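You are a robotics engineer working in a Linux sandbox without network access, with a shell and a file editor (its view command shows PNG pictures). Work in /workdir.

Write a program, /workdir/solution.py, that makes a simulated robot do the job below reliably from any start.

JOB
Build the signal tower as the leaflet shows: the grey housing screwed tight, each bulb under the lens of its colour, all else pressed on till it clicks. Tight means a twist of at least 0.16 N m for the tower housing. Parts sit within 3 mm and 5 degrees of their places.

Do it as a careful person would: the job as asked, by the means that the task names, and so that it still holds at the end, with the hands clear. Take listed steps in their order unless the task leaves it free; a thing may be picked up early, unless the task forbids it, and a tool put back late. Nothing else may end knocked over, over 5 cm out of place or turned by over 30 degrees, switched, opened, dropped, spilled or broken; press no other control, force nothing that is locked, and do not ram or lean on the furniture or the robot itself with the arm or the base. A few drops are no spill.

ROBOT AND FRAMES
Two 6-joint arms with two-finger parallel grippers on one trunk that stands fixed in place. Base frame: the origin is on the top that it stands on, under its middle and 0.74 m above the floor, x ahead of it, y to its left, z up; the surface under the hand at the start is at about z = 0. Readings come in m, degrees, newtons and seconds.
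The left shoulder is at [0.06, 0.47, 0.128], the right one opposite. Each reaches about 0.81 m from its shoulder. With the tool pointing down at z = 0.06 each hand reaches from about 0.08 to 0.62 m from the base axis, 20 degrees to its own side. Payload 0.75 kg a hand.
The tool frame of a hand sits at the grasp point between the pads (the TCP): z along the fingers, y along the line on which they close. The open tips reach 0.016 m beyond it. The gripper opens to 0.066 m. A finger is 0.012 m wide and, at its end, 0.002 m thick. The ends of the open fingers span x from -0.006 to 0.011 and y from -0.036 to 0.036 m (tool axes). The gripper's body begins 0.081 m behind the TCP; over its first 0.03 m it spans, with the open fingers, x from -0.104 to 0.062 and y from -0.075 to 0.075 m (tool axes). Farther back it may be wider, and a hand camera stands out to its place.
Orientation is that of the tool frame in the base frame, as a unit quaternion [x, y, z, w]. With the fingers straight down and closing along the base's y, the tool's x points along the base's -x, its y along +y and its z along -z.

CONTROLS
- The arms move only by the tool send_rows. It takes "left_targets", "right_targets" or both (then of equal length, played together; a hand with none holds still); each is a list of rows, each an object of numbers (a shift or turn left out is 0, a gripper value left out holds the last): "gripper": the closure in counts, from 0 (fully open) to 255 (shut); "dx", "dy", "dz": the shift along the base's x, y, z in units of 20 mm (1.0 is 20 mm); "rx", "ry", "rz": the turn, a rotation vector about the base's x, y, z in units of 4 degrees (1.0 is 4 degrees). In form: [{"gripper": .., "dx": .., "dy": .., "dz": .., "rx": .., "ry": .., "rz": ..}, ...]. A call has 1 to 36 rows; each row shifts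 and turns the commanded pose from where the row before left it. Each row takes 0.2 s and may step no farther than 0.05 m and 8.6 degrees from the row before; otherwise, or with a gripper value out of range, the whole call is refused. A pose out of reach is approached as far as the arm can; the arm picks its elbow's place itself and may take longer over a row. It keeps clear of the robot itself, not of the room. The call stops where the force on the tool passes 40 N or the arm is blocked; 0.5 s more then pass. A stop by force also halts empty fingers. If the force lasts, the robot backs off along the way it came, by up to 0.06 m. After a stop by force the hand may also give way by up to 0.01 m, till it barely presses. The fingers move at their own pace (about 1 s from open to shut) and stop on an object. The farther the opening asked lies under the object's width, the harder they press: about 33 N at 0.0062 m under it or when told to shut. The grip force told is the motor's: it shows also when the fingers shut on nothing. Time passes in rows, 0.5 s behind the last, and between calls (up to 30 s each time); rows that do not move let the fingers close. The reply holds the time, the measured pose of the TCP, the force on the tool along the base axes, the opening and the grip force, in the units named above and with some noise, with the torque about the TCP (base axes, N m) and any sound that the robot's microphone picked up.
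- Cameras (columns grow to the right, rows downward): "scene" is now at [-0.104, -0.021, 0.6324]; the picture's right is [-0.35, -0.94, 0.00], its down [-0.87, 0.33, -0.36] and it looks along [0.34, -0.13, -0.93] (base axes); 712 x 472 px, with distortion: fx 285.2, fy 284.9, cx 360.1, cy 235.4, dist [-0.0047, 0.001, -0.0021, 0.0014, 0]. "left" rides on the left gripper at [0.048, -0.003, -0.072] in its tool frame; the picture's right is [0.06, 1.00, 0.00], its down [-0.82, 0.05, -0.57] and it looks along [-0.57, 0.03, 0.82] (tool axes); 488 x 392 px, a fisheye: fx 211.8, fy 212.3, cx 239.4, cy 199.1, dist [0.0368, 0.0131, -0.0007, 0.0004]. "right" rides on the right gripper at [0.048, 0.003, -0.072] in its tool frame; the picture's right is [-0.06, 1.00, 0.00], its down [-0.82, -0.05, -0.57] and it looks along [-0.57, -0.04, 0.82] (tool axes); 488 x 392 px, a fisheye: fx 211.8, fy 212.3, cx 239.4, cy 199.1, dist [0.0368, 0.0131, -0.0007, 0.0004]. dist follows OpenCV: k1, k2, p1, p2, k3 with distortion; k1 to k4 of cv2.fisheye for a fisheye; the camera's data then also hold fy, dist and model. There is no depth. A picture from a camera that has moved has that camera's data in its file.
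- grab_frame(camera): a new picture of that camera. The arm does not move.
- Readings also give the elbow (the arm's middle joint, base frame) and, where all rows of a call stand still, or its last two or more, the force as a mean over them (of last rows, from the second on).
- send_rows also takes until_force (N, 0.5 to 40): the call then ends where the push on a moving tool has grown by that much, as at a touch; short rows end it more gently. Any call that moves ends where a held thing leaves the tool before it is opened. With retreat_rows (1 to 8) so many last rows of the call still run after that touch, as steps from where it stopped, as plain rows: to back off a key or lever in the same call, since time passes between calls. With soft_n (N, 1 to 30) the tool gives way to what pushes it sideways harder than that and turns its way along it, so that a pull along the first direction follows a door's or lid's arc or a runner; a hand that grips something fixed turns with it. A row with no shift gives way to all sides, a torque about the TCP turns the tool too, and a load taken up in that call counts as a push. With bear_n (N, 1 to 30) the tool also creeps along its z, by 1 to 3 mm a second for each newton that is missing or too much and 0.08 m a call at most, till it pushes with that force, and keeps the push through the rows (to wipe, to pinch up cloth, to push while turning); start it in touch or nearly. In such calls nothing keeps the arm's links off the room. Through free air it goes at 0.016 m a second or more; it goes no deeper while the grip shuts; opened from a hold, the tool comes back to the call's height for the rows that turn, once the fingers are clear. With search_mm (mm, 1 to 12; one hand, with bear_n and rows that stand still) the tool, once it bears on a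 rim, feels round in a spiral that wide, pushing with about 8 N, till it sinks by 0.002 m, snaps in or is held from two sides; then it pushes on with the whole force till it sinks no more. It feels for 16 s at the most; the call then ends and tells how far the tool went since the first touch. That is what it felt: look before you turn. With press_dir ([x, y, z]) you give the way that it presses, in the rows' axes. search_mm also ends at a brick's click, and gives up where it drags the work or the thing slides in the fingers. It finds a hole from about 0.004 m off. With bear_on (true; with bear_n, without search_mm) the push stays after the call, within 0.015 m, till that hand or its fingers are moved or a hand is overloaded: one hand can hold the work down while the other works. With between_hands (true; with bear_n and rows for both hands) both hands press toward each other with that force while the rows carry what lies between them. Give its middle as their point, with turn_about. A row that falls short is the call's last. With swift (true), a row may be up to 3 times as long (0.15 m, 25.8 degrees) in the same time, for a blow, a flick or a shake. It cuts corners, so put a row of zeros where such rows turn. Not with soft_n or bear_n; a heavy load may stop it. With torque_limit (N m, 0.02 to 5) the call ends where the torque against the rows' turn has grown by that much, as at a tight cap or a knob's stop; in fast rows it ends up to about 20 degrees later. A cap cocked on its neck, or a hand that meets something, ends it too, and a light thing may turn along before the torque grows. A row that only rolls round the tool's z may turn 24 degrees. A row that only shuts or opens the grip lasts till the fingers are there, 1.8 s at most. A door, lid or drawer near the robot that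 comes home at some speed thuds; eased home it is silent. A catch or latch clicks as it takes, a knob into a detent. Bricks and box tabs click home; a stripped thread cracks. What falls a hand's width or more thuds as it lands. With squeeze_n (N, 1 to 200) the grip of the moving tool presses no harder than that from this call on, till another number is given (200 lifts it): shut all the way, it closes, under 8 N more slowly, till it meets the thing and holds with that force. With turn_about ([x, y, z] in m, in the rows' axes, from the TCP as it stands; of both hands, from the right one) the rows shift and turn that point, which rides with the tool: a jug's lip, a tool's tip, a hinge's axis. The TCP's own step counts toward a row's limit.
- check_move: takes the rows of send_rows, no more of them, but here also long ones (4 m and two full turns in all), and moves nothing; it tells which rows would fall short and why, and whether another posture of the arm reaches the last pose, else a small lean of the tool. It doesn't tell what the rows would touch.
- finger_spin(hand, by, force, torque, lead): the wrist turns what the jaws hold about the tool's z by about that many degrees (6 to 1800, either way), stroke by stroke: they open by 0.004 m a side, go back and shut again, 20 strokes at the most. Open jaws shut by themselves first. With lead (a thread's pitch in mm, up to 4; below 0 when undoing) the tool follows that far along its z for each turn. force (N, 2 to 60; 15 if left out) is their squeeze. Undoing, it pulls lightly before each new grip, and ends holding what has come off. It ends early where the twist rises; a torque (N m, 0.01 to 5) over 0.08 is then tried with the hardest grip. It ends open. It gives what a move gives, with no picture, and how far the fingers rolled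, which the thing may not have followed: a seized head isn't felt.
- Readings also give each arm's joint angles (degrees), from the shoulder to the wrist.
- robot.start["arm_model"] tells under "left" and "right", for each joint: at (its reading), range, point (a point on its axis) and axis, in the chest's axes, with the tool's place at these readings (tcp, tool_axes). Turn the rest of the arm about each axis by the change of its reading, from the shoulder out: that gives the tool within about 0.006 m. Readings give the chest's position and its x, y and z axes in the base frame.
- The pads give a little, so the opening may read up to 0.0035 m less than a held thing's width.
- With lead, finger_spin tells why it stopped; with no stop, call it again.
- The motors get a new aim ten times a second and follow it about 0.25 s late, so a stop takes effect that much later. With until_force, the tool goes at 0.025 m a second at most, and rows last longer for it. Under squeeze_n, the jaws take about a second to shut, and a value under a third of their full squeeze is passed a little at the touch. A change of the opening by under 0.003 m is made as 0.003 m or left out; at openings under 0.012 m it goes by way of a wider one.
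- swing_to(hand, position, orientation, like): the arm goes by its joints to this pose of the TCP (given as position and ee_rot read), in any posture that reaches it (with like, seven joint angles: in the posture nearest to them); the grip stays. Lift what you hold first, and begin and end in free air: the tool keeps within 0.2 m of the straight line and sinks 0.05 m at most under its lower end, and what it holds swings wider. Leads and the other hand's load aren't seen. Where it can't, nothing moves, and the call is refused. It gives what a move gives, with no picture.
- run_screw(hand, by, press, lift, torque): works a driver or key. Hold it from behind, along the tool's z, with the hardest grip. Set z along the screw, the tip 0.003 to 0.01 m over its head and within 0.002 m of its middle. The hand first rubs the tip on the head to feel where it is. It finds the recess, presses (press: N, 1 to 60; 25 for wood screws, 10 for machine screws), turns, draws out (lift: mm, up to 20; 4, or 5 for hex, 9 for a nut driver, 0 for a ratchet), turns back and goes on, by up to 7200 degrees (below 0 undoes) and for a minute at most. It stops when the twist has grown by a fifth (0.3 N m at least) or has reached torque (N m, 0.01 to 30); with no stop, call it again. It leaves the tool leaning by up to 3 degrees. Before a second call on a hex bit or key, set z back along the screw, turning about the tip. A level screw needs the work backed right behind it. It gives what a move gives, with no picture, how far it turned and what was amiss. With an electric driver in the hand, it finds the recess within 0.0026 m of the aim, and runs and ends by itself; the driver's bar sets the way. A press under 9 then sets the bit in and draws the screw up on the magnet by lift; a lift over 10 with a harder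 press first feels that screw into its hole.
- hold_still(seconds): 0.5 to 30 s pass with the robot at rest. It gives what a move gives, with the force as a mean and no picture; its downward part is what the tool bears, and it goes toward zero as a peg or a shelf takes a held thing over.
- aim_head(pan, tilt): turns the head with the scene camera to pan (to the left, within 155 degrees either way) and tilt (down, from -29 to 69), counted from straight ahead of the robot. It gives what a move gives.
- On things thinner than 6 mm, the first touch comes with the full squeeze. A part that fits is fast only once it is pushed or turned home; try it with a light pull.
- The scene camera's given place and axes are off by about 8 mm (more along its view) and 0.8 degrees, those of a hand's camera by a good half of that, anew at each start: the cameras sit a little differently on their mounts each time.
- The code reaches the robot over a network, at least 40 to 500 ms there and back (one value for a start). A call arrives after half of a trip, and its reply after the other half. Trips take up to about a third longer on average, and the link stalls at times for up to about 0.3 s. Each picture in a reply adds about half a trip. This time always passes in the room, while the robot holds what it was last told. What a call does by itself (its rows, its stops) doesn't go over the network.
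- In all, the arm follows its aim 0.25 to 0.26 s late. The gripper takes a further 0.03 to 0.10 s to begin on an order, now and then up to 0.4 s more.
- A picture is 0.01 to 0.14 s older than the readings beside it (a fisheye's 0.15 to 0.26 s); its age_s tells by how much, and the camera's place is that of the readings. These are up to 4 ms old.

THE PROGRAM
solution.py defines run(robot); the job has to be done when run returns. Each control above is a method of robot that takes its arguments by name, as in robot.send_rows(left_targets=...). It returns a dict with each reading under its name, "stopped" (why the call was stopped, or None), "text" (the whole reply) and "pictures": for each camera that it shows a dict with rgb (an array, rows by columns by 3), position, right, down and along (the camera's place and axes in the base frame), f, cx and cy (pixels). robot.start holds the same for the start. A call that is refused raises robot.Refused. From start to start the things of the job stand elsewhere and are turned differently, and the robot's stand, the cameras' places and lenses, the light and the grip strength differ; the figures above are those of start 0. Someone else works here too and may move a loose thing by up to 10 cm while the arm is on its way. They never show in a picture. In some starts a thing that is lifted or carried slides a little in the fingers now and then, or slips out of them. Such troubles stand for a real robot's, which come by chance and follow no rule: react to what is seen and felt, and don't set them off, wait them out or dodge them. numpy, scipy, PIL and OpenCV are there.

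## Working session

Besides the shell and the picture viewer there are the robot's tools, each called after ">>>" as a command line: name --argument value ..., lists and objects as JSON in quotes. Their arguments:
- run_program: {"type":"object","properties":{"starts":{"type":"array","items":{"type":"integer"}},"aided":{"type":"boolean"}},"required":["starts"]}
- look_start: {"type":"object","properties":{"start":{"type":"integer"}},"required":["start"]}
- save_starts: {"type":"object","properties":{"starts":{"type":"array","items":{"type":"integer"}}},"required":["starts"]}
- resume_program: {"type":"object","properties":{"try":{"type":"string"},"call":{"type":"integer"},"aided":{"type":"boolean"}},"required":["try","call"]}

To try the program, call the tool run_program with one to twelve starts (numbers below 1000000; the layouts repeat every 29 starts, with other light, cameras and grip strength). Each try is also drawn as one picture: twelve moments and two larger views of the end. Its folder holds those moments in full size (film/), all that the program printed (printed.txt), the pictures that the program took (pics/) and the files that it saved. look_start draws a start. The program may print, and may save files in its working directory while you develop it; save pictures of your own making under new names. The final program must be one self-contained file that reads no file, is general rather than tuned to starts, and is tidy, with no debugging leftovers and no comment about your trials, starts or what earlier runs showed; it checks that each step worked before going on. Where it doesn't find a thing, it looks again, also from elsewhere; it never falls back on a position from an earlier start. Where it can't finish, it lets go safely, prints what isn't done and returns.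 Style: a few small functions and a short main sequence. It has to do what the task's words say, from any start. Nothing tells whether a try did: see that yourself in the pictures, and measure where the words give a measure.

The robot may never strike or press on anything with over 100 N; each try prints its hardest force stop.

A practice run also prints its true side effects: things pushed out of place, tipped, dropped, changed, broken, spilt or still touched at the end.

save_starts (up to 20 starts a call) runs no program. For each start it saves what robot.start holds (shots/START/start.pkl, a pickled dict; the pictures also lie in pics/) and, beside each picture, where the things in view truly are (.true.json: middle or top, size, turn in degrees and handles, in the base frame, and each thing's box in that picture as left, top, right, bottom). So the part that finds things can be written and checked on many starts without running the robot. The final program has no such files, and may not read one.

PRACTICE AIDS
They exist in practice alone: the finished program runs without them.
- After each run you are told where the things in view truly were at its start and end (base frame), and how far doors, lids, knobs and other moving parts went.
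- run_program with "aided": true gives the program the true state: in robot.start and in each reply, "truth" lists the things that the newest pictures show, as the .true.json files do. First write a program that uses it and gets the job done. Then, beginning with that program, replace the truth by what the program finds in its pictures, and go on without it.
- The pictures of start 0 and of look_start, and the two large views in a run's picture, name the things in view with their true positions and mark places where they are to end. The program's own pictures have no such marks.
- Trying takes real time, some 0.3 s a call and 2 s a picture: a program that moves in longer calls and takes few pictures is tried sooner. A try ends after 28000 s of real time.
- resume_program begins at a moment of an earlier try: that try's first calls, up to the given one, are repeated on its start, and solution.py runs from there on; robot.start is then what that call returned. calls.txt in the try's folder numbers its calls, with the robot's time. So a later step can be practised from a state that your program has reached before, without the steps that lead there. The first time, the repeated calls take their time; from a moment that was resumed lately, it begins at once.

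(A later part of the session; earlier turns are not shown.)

```bash
cd /workdir && cat src/d_*.py src/e_*.py
```

```text
# ---------------------------------------------------------------- where everything is

def twists(pivot, R):
    """Turns a shift and a turn about pivot, given in the axes R, into those about the origin."""
    return np.block([[R, np.cross(pivot, R.T).T], [np.zeros((3, 3)), R]])


def flat_spread(shift, rotation=0.0):
    return [shift, shift, 0, 0, 0, rotation]


def bloom_of(view, name):
    """By how many pixels blur, shade and rounded rims may widen or narrow all edges of a part."""
    return 0.7 if not view.fisheye else 0.5 if name == "cover" else 0.25


class Map:
    """One Kalman filter for the joints' errors, the cameras' mounts and the parts' poses.

    Each has a slot of six numbers. A held part's pose is kept in the frame of its tool."""

    JOINT_SPREAD = np.array([1.2, 1.2, 1.2, 3, 3, 3]) * DEG
    DRIFT_SPREAD = np.array([0.02, 0.025, 0.025, 0.04, 0.04, 0.04]) * DEG

    def __init__(self, start):
        kinds = ("", " foot", " joints", " drift", " flange")
        names = [*SHAPES, "scene", *(hand + kind for hand in SHOULDERS for kind in kinds)]
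        self.slots = {name: slice(6 * k, 6 * k + 6) for k, name in enumerate(names)}
        self.state, self.cover = np.zeros(6 * len(names)), np.zeros((6 * len(names),) * 2)
        self.rest, self.holder, self.angles, self.looked_at = {}, {}, {}, {}
        self.reset("scene", [0.008, 0.008, 0.012] + [DEG] * 3, Pose())
        for hand in SHOULDERS:
            tool = tool_reading(start, hand)
            self.angles[hand] = self.looked_at[hand] = angles_for(hand, tool)
            self.reset(hand, [0.005] * 3 + [0.005] * 3, tool.inv @ camera_pose(start["pictures"][hand]))
            self.reset(hand + " foot", [0.003] * 3 + [0.005, 0.005, 0], Pose(SHOULDERS[hand]))
            self.reset(hand + " flange", [0.0012] * 3 + [0] * 3, Pose())
            self.reset(hand + " joints", self.JOINT_SPREAD)
            self.reset(hand + " drift", self.DRIFT_SPREAD)

    def reset(self, name, spread, pose=None):
        slot = self.slots[name]
        self.state[slot] = self.cover[slot] = self.cover[:, slot] = 0
        self.rest[name] = pose
        self.loosen(name, spread)

    def loosen(self, name, spread, pivot=None):
        """Allows for shifts, and for turns about the thing's origin or about pivot."""
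        moves = np.diag(spread)
        if pivot is not None:
            moves = twists(pivot - self.local(name).p, np.eye(3)) @ moves
        self.cover[self.slots[name], self.slots[name]] += moves @ moves.T

    def put(self, name, pose, spread, holder=None):
        self.reset(name, spread, pose)
        self.holder[name] = holder

    def put_on_base(self, name, height):
        """The part shares the base's place, and what is unsure about it."""
        self.put(name, Pose([*self.pose("base").p[:2], height]), np.zeros(6))
        own, base = (np.arange(2) + self.slots[n].start for n in (name, "base"))
        self.cover[own] = self.cover[base]
        self.cover[:, own] = self.cover[:, base]
        self.loosen(name, [0.001, 0.001, 0.003, DEG, DEG, 0])

    def forget(self, name):
        self.holder.pop(name, None)

    def local(self, name):
        return self.rest[name].moved(*self.state[self.slots[name]].reshape(2, 3))

    def joint_error(self, hand):
        return self.state[self.slots[hand + " joints"]] + self.state[self.slots[hand + " drift"]]

    def foot(self, hand):
        return self.local(hand + " foot") @ Pose(-SHOULDERS[hand])

    def tool(self, hand):
        wrist = chain(hand, self.angles[hand] + self.joint_error(hand))[0]
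        return self.foot(hand) @ wrist @ self.local(hand + " flange")

    def reading_for(self, hand, tool):
        """The joints' readings at which the tool truly has this pose."""
        wrist = self.foot(hand).inv @ tool @ self.local(hand + " flange").inv
        return angles_for(hand, wrist) - self.joint_error(hand)

    def pose(self, name):
        return self.tool(self.holder[name]) @ self.local(name) if self.holder[name] else self.local(name)

    def parts(self, *but):
        return [(name, self.pose(name)) for name in self.holder if name not in but]

    def view(self, camera, picture, opening=OPEN):
        if camera == "scene":
            self.head = camera_pose(picture)
            view = View(camera, picture, self.camera_pose(camera))
            for hand, angles in self.angles.items():
                centres, radii = arm_balls(hand, angles)
                view.hide_balls(centres[0], radii)
            return view
        self.let_drift(camera)
        view = View(camera, picture, self.camera_pose(camera))
        view.hide_fingers(self.tool(camera), opening)
        return view

    def carrier(self, camera):
        return self.head if camera == "scene" else self.tool(camera)

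    def camera_pose(self, camera):
        return self.carrier(camera) @ self.local(camera)

    def let_drift(self, hand):
        """What a picture told about the joints holds the less, the farther they have moved."""
        kept = np.exp(-0.05 - np.linalg.norm(self.angles[hand] - self.looked_at[hand]))
        slot = self.slots[hand + " drift"]
        self.state[slot] *= kept
        self.cover[slot] *= kept
        self.cover[:, slot] *= kept
        self.loosen(hand + " drift", self.DRIFT_SPREAD * np.sqrt(1 - kept ** 2))
        self.looked_at[hand] = self.angles[hand]

    def slopes(self, camera, view, name, edges):
        """Pixels that the edges of a part, or of the fingers, move for each number of the state."""
        moves = sensitivity(view, edges)
        slopes = np.zeros((len(moves), len(self.state)))
        axes = self.carrier(camera).R
        slopes[:, self.slots[camera]] = -moves @ twists(view.pose.p, axes)
        rides = name == "fingers" or self.holder[name]
        if name != "fingers":
            slopes[:, self.slots[name]] = moves @ twists(self.pose(name).p, axes if rides else np.eye(3))
        if camera != "scene" and not rides:
            slopes[:, self.slots[camera + " foot"]] = -moves @ twists(SHOULDERS[camera], np.eye(3))
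            slopes[:, self.slots[camera + " flange"]] = -moves @ twists(self.tool(camera).p, axes)
            by_joint = jacobian(camera, self.angles[camera] + self.joint_error(camera), np.zeros(3))
            for kind in (" joints", " drift"):
                slopes[:, self.slots[camera + kind]] = -moves @ by_joint
        return slopes

    def correct(self, state, cover, slopes, offsets, weights):
        """Joins an earlier state with offsets measured from the present one."""
        weighted = slopes.T * weights
        self.cover = np.linalg.solve(np.eye(len(state)) + cover @ weighted @ slopes, cover)
        self.cover = (self.cover + self.cover.T) / 2
        self.state = state + self.cover @ weighted @ (offsets + slopes @ (self.state - state))

    def lock_on(self, camera, view, name):
        """Looks for a part as far as it may be off, and moves the state to what is found."""
        pose, others = self.pose(name), self.parts(name)
        middle = np.tile(middle_of(name, pose), (2, 1))
        pixels = view.project(middle)
        slopes = self.slopes(camera, view, name, Edges(middle, pixels, np.eye(2)))
        span = min(60, 3 * np.sqrt(np.diag(slopes @ self.cover @ slopes.T).max()) + 2)
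        score, pose = search(view, name, pose, span, others, (0.93, 1, 1.07) if span > 15 else (1,))
        if span > 8 and score > 0.3:
            score, pose = search(view, name, pose, 4, others, (0.96, 1, 1.04))
        if score < 0.5:
            return False
        offsets = view.project(middle_of(name, pose)) - pixels[0]
        self.correct(self.state, self.cover, slopes, offsets, np.full(2, 0.5))
        view.pose = self.camera_pose(camera)
        return True

    def edges_of(self, camera, view, name):
        if name == "fingers":
            return finger_outline(view, self.tool(camera), OPEN)
        if self.holder[name]:
            return outline(view, name, self.pose(name), spacing=3, held=True)[0]
        return outline(view, name, self.pose(name), self.parts(name), 4 if view.fisheye else 2)[0]

    def fit(self, camera, view, names, state, cover):
        """Fits the edges of the named things; gives how well each then matches."""
        trust = 25 if view.fisheye else 8
        for reach in (4, 3, 2, 2):
            slopes, offsets, weights, scores = [], [], [], {}
            for name in names:
                edges = self.edges_of(camera, view, name)
                if len(edges.points) < 5:
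                    scores[name] = 0
                    continue
                offset, clear = measure(view, edges, reach)
                weight = trust * clear / (1 + (3 * offset / reach) ** 2) / max(15, len(offset))
                rows = np.c_[self.slopes(camera, view, name, edges), offset]
                if name != "fingers":
                    share = 1 - (1 + bloom_of(view, name) ** 2 * weight.sum()) ** -0.5
                    rows -= share * weight @ rows / (weight.sum() + 1e-9)
                slopes.append(rows[:, :-1])
                offsets.append(rows[:, -1])
                weights.append(weight)
                scores[name] = match(view, edges, edges.pixels[:, None])[0]
            if slopes:
                self.correct(state, cover, np.vstack(slopes), np.hstack(offsets), np.hstack(weights))
                view.pose = self.camera_pose(camera)
        return scores

    def observe(self, camera, view, fingers=False):
        """Learns from a picture; gives the names of the things that it shows where expected."""
        def rank(name):
            return "lens" not in name, np.linalg.norm(self.pose(name).p - view.pose.p)

        def surplus(name):
            faint = name == "cover" and self.holder[name]
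            return scores[name] - (0.3 if faint else 0.5)

        state, cover = self.state.copy(), self.cover.copy()
        names = [name for name in sorted(self.holder, key=rank)
                 if self.holder[name] in (None, camera) and (camera == "scene" or rank(name)[1] < 0.42)]
        names = [name for name in names if self.holder[name] or self.lock_on(camera, view, name)]
        names += ["fingers"] * fingers
        while names:
            scores = self.fit(camera, view, names, state, cover)
            if min(map(surplus, names)) >= 0:
                return scores
            names.remove(min(names, key=surplus))
        self.state, self.cover = state, cover
        view.pose = self.camera_pose(camera)
        return {}

    def follow_slip(self, view, name):
        """Looks whether a held part has slid or swung between the pads, and goes along with it.

        Of poses that match alike, the one with the least change wins; a slide is mostly downward."""
        tool, held = self.tool(self.holder[name]), self.local(name)
        sight, up = unit((GRIP - tool.inv @ view.pose.p) * [1, 0, 1]), unit(tool.R[2] * [1, 0, 1])
        shifts = grid(np.arange(-40, 41) / 2, np.arange(-14, 15) * 1.5) @ [np.cross(sight, [0, 1, 0]), sight] * MM
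        shifts = shifts[(abs(shifts @ up + 0.005) < 0.015) & (abs(np.cross(shifts, up)[:, 1]) < 0.008)]
        unlikely = 0.9 * np.sqrt(abs(shifts @ up)) + 25 * abs(np.cross(shifts, up)[:, 1])
        best = -np.inf, 0, held
        for swing in np.arange(-24, 24.1, 3) * DEG:
            trial = Pose(GRIP, turn([0, swing, 0])) @ held.moved(-GRIP)
            edges = outline(view, name, tool @ trial, held=True)[0]
            if len(edges.points) > 10:
                pixels = view.project(edges.points[:, None] + shifts @ tool.R.T)
                scores = np.max([match(view, edges, pixels + wider * edges.normals[:, None], 1.2)
                                 for wider in np.array([-1.5, 0, 1.5]) * bloom_of(view, name)], 0)
                scores -= unlikely + 0.25 * np.sqrt(abs(swing)) + 0.16 * abs(swing)
                k = scores.argmax()
                slip = np.hypot(np.linalg.norm(shifts[k]), 0.02 * swing)
                best = max(best, (scores[k], slip, trial.moved(shifts[k])), key=lambda found: found[0])
        _, slip, pose = best
        self.rest[name], self.state[self.slots[name]] = pose, 0
        self.loosen(name, np.array([1, 0, 1, 0, 25, 0]) * (0.3 * MM + 0.6 * min(slip, 0.004)), GRIP)

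    def find_mount(self, hand, picture):
        """Finds where the camera really sits, from the open fingers in its picture."""
        state, cover = self.state.copy(), self.cover.copy()
        view, tool = View(hand, picture, self.camera_pose(hand)), self.tool(hand)
        edges = finger_outline(view, tool, OPEN)
        shifts = grid(*[np.arange(-16, 16.1, 1.6) * MM] * 3)
        scores = match(view, edges, view.project(edges.points[:, None] - shifts @ tool.R.T), 2.5)
        self.state[self.slots[hand]][:3] += shifts[scores.argmax()]
        view.pose = self.camera_pose(hand)
        return self.fit(hand, view, ["fingers"], state, cover)["fingers"]


# ---------------------------------------------------------------- finding things

Leaflet = namedtuple("Leaflet", "middle along back half_width")
KEY_COLOURS = {"base": ("black", "grey"), "housing": ("black", "grey"), "buzzer": ("black", "grey"),
               "cover": ("white", "ivory"), "yellow bulb": ("yellow", "brass", "wood")}
# The least and the greatest width of such a patch, and twice its distance from the part's middle.
PATCH_SIZES = {"base": (0.004, 0.016, 0.05), "bulb": (0.004, 0.026, 0.008), "lens": (0.005, 0.075, 0.04)}


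def largest_patch(mask, closing):
    mask = cv2.morphologyEx(mask, cv2.MORPH_CLOSE, np.ones((closing, closing), np.uint8))
    count, labels, stats, _ = cv2.connectedComponentsWithStats(mask)
    return labels == 1 + stats[1:, cv2.CC_STAT_AREA].argmax() if count > 1 else mask > 0


def find_leaflet(view):
    """The line on which the leaflet's lower edge stands, or None."""
    rows, columns = np.indices(view.hidden.shape)
    coarse = view.on_plane(np.c_[columns[::4, ::4].ravel(), rows[::4, ::4].ravel()], 0)
    ahead = ((coarse[:, 0] > 0.25) & (abs(coarse[:, 1]) < 0.8)).reshape(rows[::4, ::4].shape)
    patch = largest_patch(view.mask_of("white", "ivory") * ahead[rows // 4, columns // 4], 3)
    if patch.sum() < 1500:
        return None
    used = np.flatnonzero(patch.any(0))
    foot = view.on_plane(np.c_[used, (rows * patch).max(0)[used]], 0)[:, :2]
    best = np.zeros(1, bool), None
    for angle in np.arange(-40, 40.1) * DEG:
        back = np.array([np.cos(angle), np.sin(angle)])
        near = abs((foot @ back)[:, None] - foot @ back) < 0.005
        best = max(best, (near[near.sum(1).argmax()], back), key=lambda b: b[0].sum())
    foot, back = foot[best[0]], best[1]
    along = np.array([-back[1], back[0]])
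    ends = (foot @ along).min(), (foot @ along).max()
    middle = back * np.median(foot @ back) + along * np.mean(ends)
    return Leaflet(middle, along, back, 0.21 + max(0, 0.42 - np.ptp(ends)) / 2)


def leaflet_posts(leaflet):
    sideways = np.linspace(-1, 1, 13) * (leaflet.half_width - 0.02)
    return [[*(leaflet.middle + leaflet.along * s + leaflet.back * (0.035 + 0.5 * z)), 0.04, 0, z + 0.055]
            for s in sideways for z in np.arange(5) * 0.055]


def find_block(view):
    """Posts that fill the wooden block, and whether it shows in full."""
    mask = cv2.morphologyEx(view.mask_of("wood"), cv2.MORPH_OPEN, np.ones((3, 3), np.uint8))
    if len(rows):
        spots = view.on_plane(np.c_[columns, rows], 0.016)
        mask[rows, columns] = (spots[:, 0] < 0.6) & (abs(spots[:, 1]) < 0.6)
    rows, columns = np.nonzero(largest_patch(mask, 5))
    if len(rows) < 150:
        return [], False
    spots = view.on_plane(np.c_[columns, rows], 0.016)[:, :2]
    spreads, axes = np.linalg.eigh(np.cov(spots.T))
    places = spots.mean(0) + grid([-0.01, 0.01], np.linspace(-0.06, 0.06, 11)) @ axes.T
    return [[*place, 0.0115, 0, 0.017] for place in places], spreads[1] > 0.039 ** 2


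def robot_posts():
    """The mast, which leans back, and the arms' feet."""
    posts = [[0, 0, 0.048, 0, 0.06], [0, 0, 0.032, 0, 0.104]]
    posts += [[-0.3 * (z - 0.07), 0, 0.012 + 0.05 * z, z, z + 0.03] for z in np.arange(0.1, 0.65, 0.03)]
    for x, y, _ in SHOULDERS.values():
        posts += [[x, y, 0.108, 0, 0.02], [x, y, 0.085, 0, 0.17], [x - 0.13, y, 0.07, 0, 0.08]]
    return posts


def rest_poses(name, spot, fallen):
    """How a part may rest over a spot on the table."""
    if name == "base":
        return [standing(spot).moved(0, UP * a) for a in np.arange(0, 120, 20) * DEG]
    sides = [lying(name, spot, a) for a in np.arange(0, 360, 24) * DEG]
    if is_bulb(name):
        return sides
    return [standing(spot)] + ([turned_over(name, standing(spot))] + sides) * bool(fallen)


def likely_pixels(view, name, tile):
    """A grid over and around the patches that have the part's colour and about its size."""
    def square(width, more=0):
        return np.ones((max(1, int(width * view.focal[0] / view.pose.p[2])) + more,) * 2, np.uint8)

    least, most, around = PATCH_SIZES.get(kind_of(name), (0.008, 0.075, 0.02))
    mask = view.mask_of(*KEY_COLOURS.get(name, name.split()[:1]))
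    mask = mask - cv2.morphologyEx(mask, cv2.MORPH_OPEN, square(most))
    mask = cv2.dilate(cv2.morphologyEx(mask, cv2.MORPH_OPEN, square(least)), square(around, tile))
    pixels = grid(np.arange(0, mask.shape[1], tile), np.arange(0, mask.shape[0], tile))
    return pixels[mask[pixels[:, 1], pixels[:, 0]] > 0]


def oddness(name, pose, lost_at):
    """What speaks against a find: fallen over, far from where it was lost, or sought there in vain."""
    gaps = [middle_of(name, pose) - middle_of(name, lost) for lost in lost_at]
    in_vain = sum(np.linalg.norm(gap) < 0.012 and pose.axis @ lost.axis > 0.7 for gap, lost in zip(gaps, lost_at))
    far = min((np.hypot(*gap[:2]) for gap in gaps), default=0) > 0.13
    return 0.08 * (pose.axis[2] < 0.7 and not is_bulb(name)) + 0.05 * far + 0.08 * min(in_vain, 3)


def hunt(view, name, others, leaflet, lost_at=(), around=None):
    """The best score and pose of a part on the table, anywhere in the view or around a place."""
    def is_free(places, margin):
        free = (places[:, 0] > -0.2) & (places[:, 0] < 0.68) & (abs(places[:, 1]) < 0.7)
        free &= apart(places.T, view.pose.p) < (0.3 if view.fisheye else 1)
        if around is not None:
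            free &= apart(places.T, around) < 0.14
        if leaflet:
            offset = places[:, :2] - leaflet.middle
            free &= (offset @ leaflet.back < 0) | (abs(offset @ leaflet.along) > leaflet.half_width + 0.15)
        for other, where in others:
            free &= apart(places.T, middle_of(other, where)) > radius_of(other) + margin
        for x, y, radius, low, _ in robot_posts():
            free &= (apart(places.T, (x, y)) > radius) | (low > 0)
        return free

    tile = 10 if is_bulb(name) else 20
    pixels = likely_pixels(view, name, tile)
    if not len(pixels):
        return 0, None
    spots = view.on_plane(pixels, 0.008 if name == "base" else min(height_of(name) / 2, radius_of(name)))
    trials = [search(view, name, pose, tile / 2 + 1, least_shown=0.5)
              for spot in spots[is_free(spots, 0)] for pose in rest_poses(name, spot, len(lost_at))]
    best = 0, None
    for _, pose in sorted(trials, key=lambda trial: oddness(name, trial[1], lost_at) - trial[0])[:12]:
        score, pose = search(view, name, on_table(view, name, pose), 2, others, least_shown=0.7)
        pose = on_table(view, name, pose)
        if score > best[0] and is_free(middle_of(name, pose)[None], radius_of(name) / 2)[0]:
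            score *= min(1, colour_match(view, outline(view, name, pose, others)[0]) / 0.7)
            best = max(best, (score - oddness(name, pose, lost_at), pose), key=lambda trial: trial[0])
    return best


def on_table(view, name, pose):
    """Slides a part along the line of sight till it rests on the table."""
    middle = middle_of(name, pose)
    height = height_of(name) / 2 if abs(pose.axis[2]) > 0.7 else radius_of(name)
    return pose.moved(view.on_plane(view.project(middle), height)[0] - middle)
```

```bash
cd /workdir && cat src/f_*.py src/g_*.py
```

```text
# ---------------------------------------------------------------- planning

FINGER_TIP = np.array([[8, 0, 16.2], [-1.5, 0, 15.5]]) * MM
GRIP_HEIGHTS = {"housing": 0.028, "lens": 0.025, "buzzer": 0.015, "cover": 0.0095, "bulb": 0.019}
SLANTS = np.array([0, 15, -15, 30, -30, 45, -45, 52, -52, 58, -58, 70, -70, 90, -90, 110, -110,
                   128, -128, 180])
AZIMUTHS = turns(np.arange(0, 360, 15)[:, None] * DEG * UP)
HOVER, RUN_IN = 0.075, 0.025

Option = namedtuple("Option", "cost tool opening")
Plan = namedtuple("Plan", "cost hand slant take opening leave stage")


def is_end_on(held):
    """Whether a part in the tool frame has its two ends toward the pads."""
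    return abs(held.axis[1]) > 0.7


def width_of(name, end_on):
    return height_of(name) if end_on else 2 * radius_of(name)


def opening_for(name, end_on=False):
    return width_of(name, end_on) + 0.014 if is_bulb(name) else OPEN


def grip_pose(name, slant):
    """A part in the tool frame, its axis slanted from the fingers by so many degrees."""
    R = turn([0, np.pi - slant * DEG, 0])
    middle = GRIP * [0.2, 1, 1] if name == "housing" and slant == 0 else GRIP
    return Pose(middle - R[:, 2] * GRIP_HEIGHTS[kind_of(name)], R)


def off_table(tool, opening):
    """Raises a tool pose till the fingertips clear the table."""
    lowest = (tool @ FINGER_TIP)[:, 2].min() - abs(tool.R[2, 1]) * opening / 2
    return tool.moved(UP * max(0, 0.0015 - lowest))


def part_post(name, pose):
    middle, upright = middle_of(name, pose), abs(pose.axis[2]) > 0.9
    radius = radius_of(name) if upright else np.hypot(radius_of(name), height_of(name) / 2)
    if name == "base":
        return [*middle[:2], 0.03, 0, height_of(name)]
    return [*middle[:2], radius, 0, middle[2] + (height_of(name) / 2 if upright else radius_of(name))]


def lift_over_seat(name):
    """How far over its seat a part is clear of the tower, and of a bulb on it."""
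    return 0.052 if kind_of(name) == "lens" else 0.03


def look_shift(name, R, slant):
    """From the seat to where the camera sees the tower past the part in the hand."""
    back = -unit(R[..., 0] * [1, 1, 0]) * np.clip(0.055 + 0.0009 * np.asarray(slant), 0.01, 0.055)[..., None]
    return back + UP * lift_over_seat(name)


def table_stations(name, R, slant):
    """The shifts from its last pose at which the hand stops on its way to a part on the table."""
    return [0, UP * HOVER]


def tower_stations(name, R, slant):
    """The same for bringing a part to its seat."""
    aside = look_shift(name, R, slant)
    return [0, UP * lift_over_seat(name), aside, aside + UP * RUN_IN]


def side_stations(name, R, slant):
    """The same for taking hold of a part in the tower, along the fingers."""
    return [-back * R[..., 2] for back in (0, HOVER / 2, HOVER)]


def clearance(hand, angles, posts, opening, load=()):
    centres, radii = arm_balls(hand, angles, opening, load)
    low, high = centres.min((0, 1)) - 0.1, centres.max((0, 1)) + 0.1
    near = (posts[:, :2] + posts[:, 2:3] > low[:2]).all(1) & (posts[:, :2] - posts[:, 2:3] < high[:2]).all(1)
    over_table = (centres[..., 2] - radii)[:, radii > 0.012].min(1)
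    return np.minimum(gap_to(posts[near], centres, radii), over_table + 0.01)


def awkwardness(hand, tools, shifts, posts, opening):
    """A cost for each tool pose with its shifted stations; infinite where one is out of bounds."""
    angles = np.array([angles_for(hand, Pose(tools.p + shift, tools.R)) for shift in shifts])
    room = joint_room(angles).min(0)
    usable = (room > 0) & (np.ptp(angles, axis=0).max(-1) < 70 * DEG)
    gap = np.zeros(len(room))
    if usable.any():
        gaps = clearance(hand, angles[:, usable].reshape(-1, 6), posts, opening)
        gap[usable] = gaps.reshape(len(shifts), -1).min(0)
    cost = 3 * np.maximum(1 - gap / 0.03, 0) ** 2 + 4 * np.maximum(1 - gap / 0.006, 0) ** 2
    cost += np.clip(1 - room / (15 * DEG), 0, 1) ** 2 + 0.1 * abs(angles[0][:, [3, 5]]).sum(-1)
    return np.where(usable & (gap > -0.002), cost, np.inf), angles[0]


def options(hand, name, pose, posts, stations=table_stations, near=None, opening=None):
    """For each slant, the best tool pose in which this hand holds the part at pose."""
    opening = opening or opening_for(name)
    grips = [grip_pose(name, slant).inv for slant in SLANTS]
    R = np.concatenate([pose.R @ AZIMUTHS @ grip.R for grip in grips])
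    p = np.concatenate([pose.p + pose.R @ AZIMUTHS @ grip.p for grip in grips])
    fit = (R[:, 2, 2] < -0.5) & (abs(R[:, 2, 1]) < 0.3)
    tools, slants = Pose(p[fit], R[fit]), np.repeat(SLANTS, len(AZIMUTHS))[fit]
    if not fit.any():
        return {}
    cost, angles = awkwardness(hand, tools, stations(name, tools.R, slants), posts, opening)
    cost += 0.6 * (1 - tools.R[:, 2, 2] ** 2) + 20 * tools.R[:, 2, 1] ** 2
    if stations is not table_stations:
        cost += np.maximum(1 - angles[:, 2] / (70 * DEG), 0) * 2
    if near is not None:
        cost += 0.1 * abs(angles - near).max(-1)
    order = [k for k in np.argsort(-cost) if np.isfinite(cost[k])]
    return {slants[k]: Option(cost[k], Pose(tools.p[k], tools.R[k]), opening) for k in order}


def end_options(hand, name, pose, posts):
    """A bulb that lies close along something can still be held by its ends, either way round."""
    found, opening = {}, opening_for(name, True)
    for side in (-1, 1) if is_bulb(name) else ():
        R = pose.R @ AZIMUTHS @ turn([side * np.pi / 2, 0, 0])
        tools = Pose(middle_of(name, pose) - R @ GRIP, R)
        cost = awkwardness(hand, tools, table_stations(name, R, 0), posts, opening)[0] + 2 * (1.5 + R[:, 2, 2])
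        k = cost.argmin()
        if np.isfinite(cost[k]):
            found["ends", side] = Option(cost[k], Pose(tools.p[k], R[k]), opening)
    return found


def grasps(hand, name, pose, posts, near, failed):
    """The options for picking a part up; in a tight spot the jaws open less and grip it higher."""
    found = options(hand, name, pose, posts, near=near) | end_options(hand, name, pose, posts)
    higher = pose.moved(pose.axis * height_of(name) / 9)
    for slant, tight in options(hand, name, higher, posts, near=near, opening=opening_for(name) - 0.007).items():
        if slant not in found or tight.cost + 1.2 < found[slant].cost:
            found[slant] = tight._replace(cost=tight.cost + 1.2)
    return {slant: option._replace(cost=option.cost + failed.get((hand, slant), 0))
            for slant, option in found.items()}


def screw_sector(hand, tool, posts):
    """The widest range of the last joint in which the hand turns freely at this pose."""
    angles = np.tile(angles_for(hand, tool), (67, 1))
    angles[:, 5] = np.linspace(-165, 165, 67) * DEG
    free = (clearance(hand, angles, posts, OPEN) > 0.006) & (joint_room(angles) > 0)
    edges = np.flatnonzero(np.diff(np.r_[0, free, 0])).reshape(-1, 2)
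    first, last = max(edges, key=np.ptp, default=(0, 1))
    return angles[first], angles[last - 1]


def screw_options(hand, seat, posts):
    """The housing is held straight, and set on within the longest stroke, best near its middle."""
    first, last = screw_sector(hand, seat @ grip_pose("housing", 0).inv, posts)
    tools, stroke = chain(hand, np.linspace(first, last, 15)[2:-2])[0], last[5] - first[5]
    cost = awkwardness(hand, tools, tower_stations("housing", tools.R, 0), posts, OPEN)[0]
    k = np.argmin(cost + 0.3 * np.linspace(-1, 1, len(cost)) ** 2)
    if stroke < 40 * DEG or not np.isfinite(cost[k]):
        return {}
    short_strokes, stretched = max(0, np.pi / stroke - 1), max(0, 1 - first[2] / (55 * DEG))
    return {0: Option(min(cost[k], 1) + 2 * short_strokes + 12 * stretched, Pose(tools.p[k], tools.R[k]), OPEN)}


def best_pair(takes, leaves, stage=None):
    """The cheapest hand and slant that serve at both ends; each is a dict of options by hand."""
    plans = [Plan(take.cost + leave.cost, hand, slant, take.tool, take.opening, leave.tool, stage)
             for hand in takes for slant, take in takes[hand].items() if (leave := leaves[hand].get(slant))]
    return min(plans, key=lambda plan: plan.cost, default=Plan(np.inf, *[None] * 6))


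def free_spots(posts):
    """Spots well apart from each other and from all things, where a part may be put down."""
    spots = grid(np.arange(0.14, 0.43, 0.02), np.arange(-0.34, 0.35, 0.02), [0.01])
    gaps = gap_to(posts, spots[:, None], 0)
    merit = np.minimum(gaps, 0.11) - 0.1 * abs(spots[:, 1])
    chosen = []
    for k in np.argsort(-merit):
        if gaps[k] > 0.042 and all(apart(spots[k], spot) > 0.05 for spot in chosen):
            chosen.append(spots[k])
    return chosen


def stages_at(name, pose, spot):
    """How a part may be put down on its way; one that has fallen over may have to lie once more."""
    sides = [lying(name, spot, heading) for heading in np.arange(0, 360, 30) * DEG]
    return [standing(spot)] * (not is_bulb(name)) + sides * bool(is_bulb(name) or pose.axis[2] < 0.7)


def cost_onward(stage, takes, seats):
    """The cost from a stage to the seat, or a guess at it where yet another stage is needed."""
    from_top = [take.cost for hand in takes for slant, take in takes[hand].items() if abs(slant) < 60]
    return min(best_pair(takes, seats).cost, 16 - 6 * stage.axis[2] + min(from_top, default=np.inf))


def plan_move(name, pose, seat, posts, off_tower, angles, failed):
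    """How to bring a part to its seat: at once, or by way of a better pose on the table."""
    takes = {hand: grasps(hand, name, pose, posts[hand], angles[hand], failed) for hand in posts}
    seats = {hand: screw_options(hand, seat, off_tower[hand]) if name == "housing"
             else options(hand, name, seat, off_tower[hand], tower_stations) for hand in posts}
    best = best_pair(takes, seats)
    for count, spot in enumerate(free_spots(posts["left"])):
        for stage in stages_at(name, pose, spot):
            if best.cost < 3.2 + 0.01 * count ** 2:
                return best
            there = {hand: options(hand, name, stage, posts[hand]) for hand in posts}
            leaves = {hand: there[hand] | end_options(hand, name, stage, posts[hand]) for hand in posts}
            first = best_pair(takes, leaves, stage)
            cost = first.cost + cost_onward(stage, there, seats) + 1.5
            best = min(best, first._replace(cost=cost), key=lambda plan: plan.cost)
    return best


def between(corners, step):
    legs = [np.linspace(a, b, int(abs(b - a).max() / step) + 2) for a, b in zip(corners, corners[1:])]
    return np.vstack(legs)


def route(hand, start, goal, posts, opening, load):
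    """Corners of a clear way through the joints' space, or None."""
    def clear(corners):
        path = between(corners, 4 * DEG)
        from_ends = abs(path[:, None] - [start, goal]).max(-1)
        needed = np.minimum(0.026, (at_ends - 0.004 + 0.03 * from_ends).min(-1))
        return (clearance(hand, path, posts, opening, load) > needed).all()

    at_ends = clearance(hand, np.array([start, goal]), posts, opening, load)
    if clear([start, goal]):
        return [start, goal]
    random, ways = np.random.default_rng(0), []
    for size in np.linspace(0.3, 1.8, 500):
        shares = np.sort(random.uniform(-0.2, 1.2, (2, 1)), axis=0).clip(0, 1)
        detour = (random.normal(size=(2, 6)) * [8, 6, 12, 10, 12, 10] - [0, 16, 0, 0, 0, 0]) * DEG * size
        vias = np.clip(start + shares * (goal - start) + detour, *JOINT_LIMITS)
        if clear([vias[0], vias[0]]) and clear([vias[1], vias[1]]) and clear([start, *vias, goal]):
            ways.append([start, *vias, goal])
            if len(ways) == 3:
                break
    return min(ways, key=lambda way: len(between(way, DEG)), default=None)


def viewpoints(hand, target, posts, count):
    """Tool poses, unlike each other, from which the hand's camera sees target."""
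    R = np.concatenate([AZIMUTHS @ turn([0, np.pi + lean * DEG, 0]) for lean in (-35, -15, 5, 25)])
    tools = Pose(target - R @ [0.02, 0, 0.16], R)
    cost, angles = awkwardness(hand, tools, [0, UP * -0.03], posts, OPEN)
    chosen = []
    while len(chosen) < count and cost.min() < 5:
        best = cost.argmin()
        chosen.append(Pose(tools.p[best], R[best]))
        cost += 2 * np.exp(-np.linalg.norm(angles - angles[best], axis=1) ** 2)
    return chosen


# ---------------------------------------------------------------- moving an arm

ROW_KEYS = ("dx", "dy", "dz", "rx", "ry", "rz")
ROW_UNITS = np.array([0.02] * 3 + [4 * DEG] * 3)
STIFFNESS = np.array([140, 265, 310, 55, 80, 15])
SCATTER = np.array([0.08, 0.16, 0.27, 0.24, 0.18, 0.3]) * DEG
SHOULDER = np.eye(6)[1]

# How unsure are each joint's sag and friction, and the command that a stop leaves behind.
LAG_SPREAD = np.repeat([0.25 * DEG, 0.2 * DEG, 0], 6)
STOP_SPREAD = np.r_[np.zeros(12), [0.004] * 3, [1.2 * DEG] * 3]


def rows_for(step, most=8.4 * DEG):
    count = int(max(np.linalg.norm(step[:3]) / 0.048, np.linalg.norm(step[3:]) / most)) + 1
    return [dict(zip(ROW_KEYS, (step / count / ROW_UNITS).tolist())) for _ in range(count)]


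def paced(hand, path, stride):
    """Joint angles along a fine path, a row apart, closer together at both ends."""
    tools = chain(hand, path)[0]
    turned = Rotation.from_matrix(tools.R[1:] @ np.swapaxes(tools.R[:-1], 1, 2)).magnitude()
    rows = np.maximum(np.linalg.norm(np.diff(tools.p, axis=0), axis=1) / stride, turned / (7.8 * DEG))
    rows = np.r_[0, np.cumsum(rows + 1e-9)]
    marks = [rows[-1]]
    if rows[-1] > 1.2:
        marks = [*np.linspace(0.5, rows[-1] - 0.6, int(rows[-1] - 1.1) + 2), rows[-1] - 0.15, rows[-1]]
    elif rows[-1] > 0.15:
        marks = [0.75 * rows[-1], rows[-1]]
    return np.array([np.interp(marks, rows, joint) for joint in path.T]).T


class Listener:
    """Stands in for the robot, and keeps count of the catches that are heard to shut and to open."""

    def __init__(self, robot):
        self.robot, self.start, self.Refused = robot, robot.start, robot.Refused
        self.catches = [0]

    def __getattr__(self, control):
        def call(**arguments):
            reply = getattr(self.robot, control)(**arguments)
            for sound in re.findall("snap|pop", "".join(re.findall("heard.*", reply["text"]))):
                self.catches.append(self.catches[-1] + (1 if sound == "snap" else -1))
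            return reply
        return call

    def listen(self):
        """Starts afresh from the present count."""
        del self.catches[:-1]

    @property
    def snapped(self):
        return any(np.diff(self.catches) > 0)

    @property
    def gained(self):
        """Whether at some time more catches were shut than at first."""
        return max(self.catches) > self.catches[0]


class Arm:
    """Drives one arm to true poses, making up for the map's joint errors, its sag and friction."""

    def __init__(self, robot, world, hand):
        self.robot, self.world, self.hand, self.reply = robot, world, hand, robot.start
        self.trim, self.doubt = np.zeros((2, 6)), np.diag(LAG_SPREAD ** 2)
        self.resync()

    def reading(self, name):
        return np.array(self.reply[f"{self.hand}_{name}"])

    @property
    def tool(self):
        return self.world.tool(self.hand)

    @property
    def angles(self):
        return angles_for(self.hand, self.tool)

    @property
    def aims(self):
        return angles_for(self.hand, self.command) + self.angles - self.world.angles[self.hand]

    @property
    def opening(self):
        return float(self.reading("gripper_width"))

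    def holds(self, name):
        return abs(self.opening - width_of(name, is_end_on(self.world.local(name)))) < 0.005

    def resync(self):
        angles = self.world.angles[self.hand]
        self.command = chain(self.hand, angles + joint_lag(self.hand, angles)[0])[0]
        self.doubt += np.diag(STOP_SPREAD ** 2)
        self.bearing, self.strained = 0, False

    def send(self, rows, **options):
        """Plays rows; gives why they were stopped, if they were."""
        for first in range(0, len(rows), 36):
            self.reply = self.robot.send_rows(**{self.hand + "_targets": rows[first:first + 36]}, **options)
            self.world.angles[self.hand] = angles_for(self.hand, tool_reading(self.reply, self.hand))
            self.strained |= np.linalg.norm(self.reading("wrist_force")) > 34
            if self.reply["stopped"] or "out of reach" in self.reply["text"]:
                self.resync()
                return self.reply["stopped"] or f"the {self.hand} arm does not reach so far"
        return None

    def rows_to(self, aims):
        """Rows that carry the command through the given joint aims."""
        rows = []
        for aim in aims:
            pose = chain(self.hand, self.world.reading_for(self.hand, chain(self.hand, aim)[0]))[0]
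            rows += rows_for(self.command.step_to(pose))
            self.command = pose
        return rows

    def aim(self, angles, way=0):
        """The aim that brings the joints to these angles, each moving that way (-1 to 1)."""
        sag, friction = joint_lag(self.hand, angles) + self.trim
        return angles + sag + way * friction

    def learn_lag(self, travel, way, short):
        """A Kalman filter puts what a move fell short down to sag, friction and a lost command."""
        kept = np.exp(-0.02 - np.linalg.norm(travel))
        fading = np.where(LAG_SPREAD > 0, kept, 1)
        self.doubt = np.outer(fading, fading) * self.doubt + np.diag((1 - fading ** 2) * LAG_SPREAD ** 2)
        moved = abs(way) == 1
        slopes = np.c_[np.eye(6), np.diag(way), np.linalg.inv(jacobian(self.hand, self.angles, self.tool.p))][moved]
        noise = np.eye(moved.sum()) * ((0.05 + 0.2 * (1 - kept)) * DEG) ** 2
        gain = self.doubt @ slopes.T @ np.linalg.inv(slopes @ self.doubt @ slopes.T + noise)
        change = (gain @ short[moved]).reshape(3, 6)
        self.doubt -= gain @ slopes @ self.doubt
        self.trim = np.clip(self.trim + change[:2], -0.8 * DEG, 0.8 * DEG)
        self.command = self.command.moved(*-change[2].reshape(2, 3))

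    def line_to(self, tool):
        poses = [self.tool.toward(tool, share) for share in np.linspace(0, 1, 12)]
        return angles_for(self.hand, Pose([pose.p for pose in poses], [pose.R for pose in poses]))

    def aims_along(self, paths, stride):
        steps = np.vstack([self.angles, *(paced(self.hand, path, stride) for path in paths)])
        ways = np.clip(np.diff(steps, axis=0) / (0.01 * DEG), -1, 1)
        return [self.aim(angles, way) for angles, way in zip(steps[1:], ways)], ways[-1]

    def follow(self, paths, opening=None, stride=0.034):
        """Moves along paths in free air and leaves the joints at ease."""
        start, goal = self.angles, paths[-1][-1]
        aims, way = self.aims_along(paths, stride)
        rows = self.rows_to([*aims, aims[-1], self.aim(goal)])
        if opening is not None:
            rows[0]["gripper"] = 255 * (1 - opening / OPEN)
        stopped, self.bearing = self.send(rows), 0
        short = goal - self.angles
        if stopped or abs(short).max() > 6 * DEG:
            raise Trouble(stopped or f"the {self.hand} arm fell short")
        if abs(self.reading("wrist_force")[2]) < 7:
            self.learn_lag(goal - start, way, short)

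    def move(self, tool, opening=None):
        self.follow([self.line_to(tool)], opening, 0.02)

    def settle(self, tool, within):
        for _ in range(4):
            miss = self.tool.step_to(tool)
            if np.linalg.norm(miss[:3]) < within and np.linalg.norm(miss[3:]) < 1.2 * DEG:
                return
            self.move(tool)

    def rise(self, height, opening=None):
        """Lifts the hand straight up, or by the shoulder alone where the arm is too short for that."""
        above = self.tool.moved(UP * height)
        if angles_for(self.hand, above)[2] < JOINT_LIMITS[0, 2]:
            above = self.swung_up(self.tool, height)
        self.move(above, opening)

    def grip(self, opening, squeeze=200):
        self.send([{"gripper": 255 * (1 - opening / OPEN)}], squeeze_n=squeeze)

    def roll(self, angle, first_rows=(), **options):
        """Turns the hand about its own axis."""
        step = np.r_[0, 0, 0, self.command.axis * angle]
        self.command = self.command.moved(0, step[3:])
        return self.send([*first_rows, *rows_for(step, 23 * DEG)], **options)

    def roll_limit(self, end):
        """How near to a roll of the last joint the hand gets before it meets the robot itself."""
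        step = (end - self.angles[5]) / 30
        rows = rows_for(np.r_[0, 0, 0, self.command.axis * step], np.pi) * 30
        short = re.search(r"short: row (\d+)", self.robot.check_move(**{self.hand + "_targets": rows})["text"])
        return end - step * (30 - int(short[1])) - np.sign(step) * 8 * DEG if short else end

    def levers(self, angles):
        """How far each joint lowers the grip."""
        return -jacobian(self.hand, angles, chain(self.hand, angles)[0] @ GRIP)[2]

    def swung_up(self, tool, height):
        """The pose from which the shoulder alone lowers the hand to tool."""
        angles = angles_for(self.hand, tool)
        return chain(self.hand, angles - SHOULDER * height / self.levers(angles)[1])[0]

    def nudge(self, point, target):
        """Turns a joint or two so that the shoulder will lower point onto target, if that helps.

        Every joint that turns ends a little off, so the fewer turn the better."""
        moves = jacobian(self.hand, self.angles, point)[:3]
        lowered = np.eye(3) - np.outer(moves[:, 1], UP) / moves[2, 1]
        miss, moves = lowered @ (target - point), lowered @ moves
        best = miss @ miss, np.zeros(6)
        for joints in itertools.combinations_with_replacement((0, 2, 3, 4), 2):
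            used = moves * np.isin(range(6), joints)
            change = np.linalg.solve(used.T @ used + 0.03 ** 2 * np.eye(6), used.T @ miss)
            left = miss @ (miss - used @ change) + 0.5 * np.sum((used * SCATTER) ** 2)
            best = min(best, (left, change), key=lambda trial: trial[0])
        way, goal = np.sign(best[1]), self.angles + best[1]
        if way.any():
            pulse, ease = (np.where(way, self.aim(goal, push), self.aims) for push in (way, 0))
            self.send(self.rows_to([pulse, pulse, ease]))
            self.learn_lag(best[1], way, goal - self.angles)
        return way.any()

    def press(self, force, depth=0.0):
        """The shoulder lowers the hand by depth and bears down; the other joints only brace."""
        levers = self.levers(self.angles)
        goal = self.aims + (force - self.bearing) * levers / STIFFNESS
        goal[1] = (self.aim(self.angles, np.sign(force + depth)) + force * levers / STIFFNESS)[1] + depth / levers[1]
        self.bearing = force
        return self.send(self.rows_to(np.linspace(self.aims, goal, 5 if depth else 3)[1:]))

    def feel_down(self, depth, force):
        self.command = self.command.moved(UP * -depth)
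        self.send(rows_for(np.r_[UP * -depth, 0, 0, 0]), until_force=force)

    def ease_off(self):
        """Near its limit of force the robot may give way unasked; a touch finds the command again."""
        if self.strained:
            self.feel_down(0.01, 1)
        self.press(5)
```

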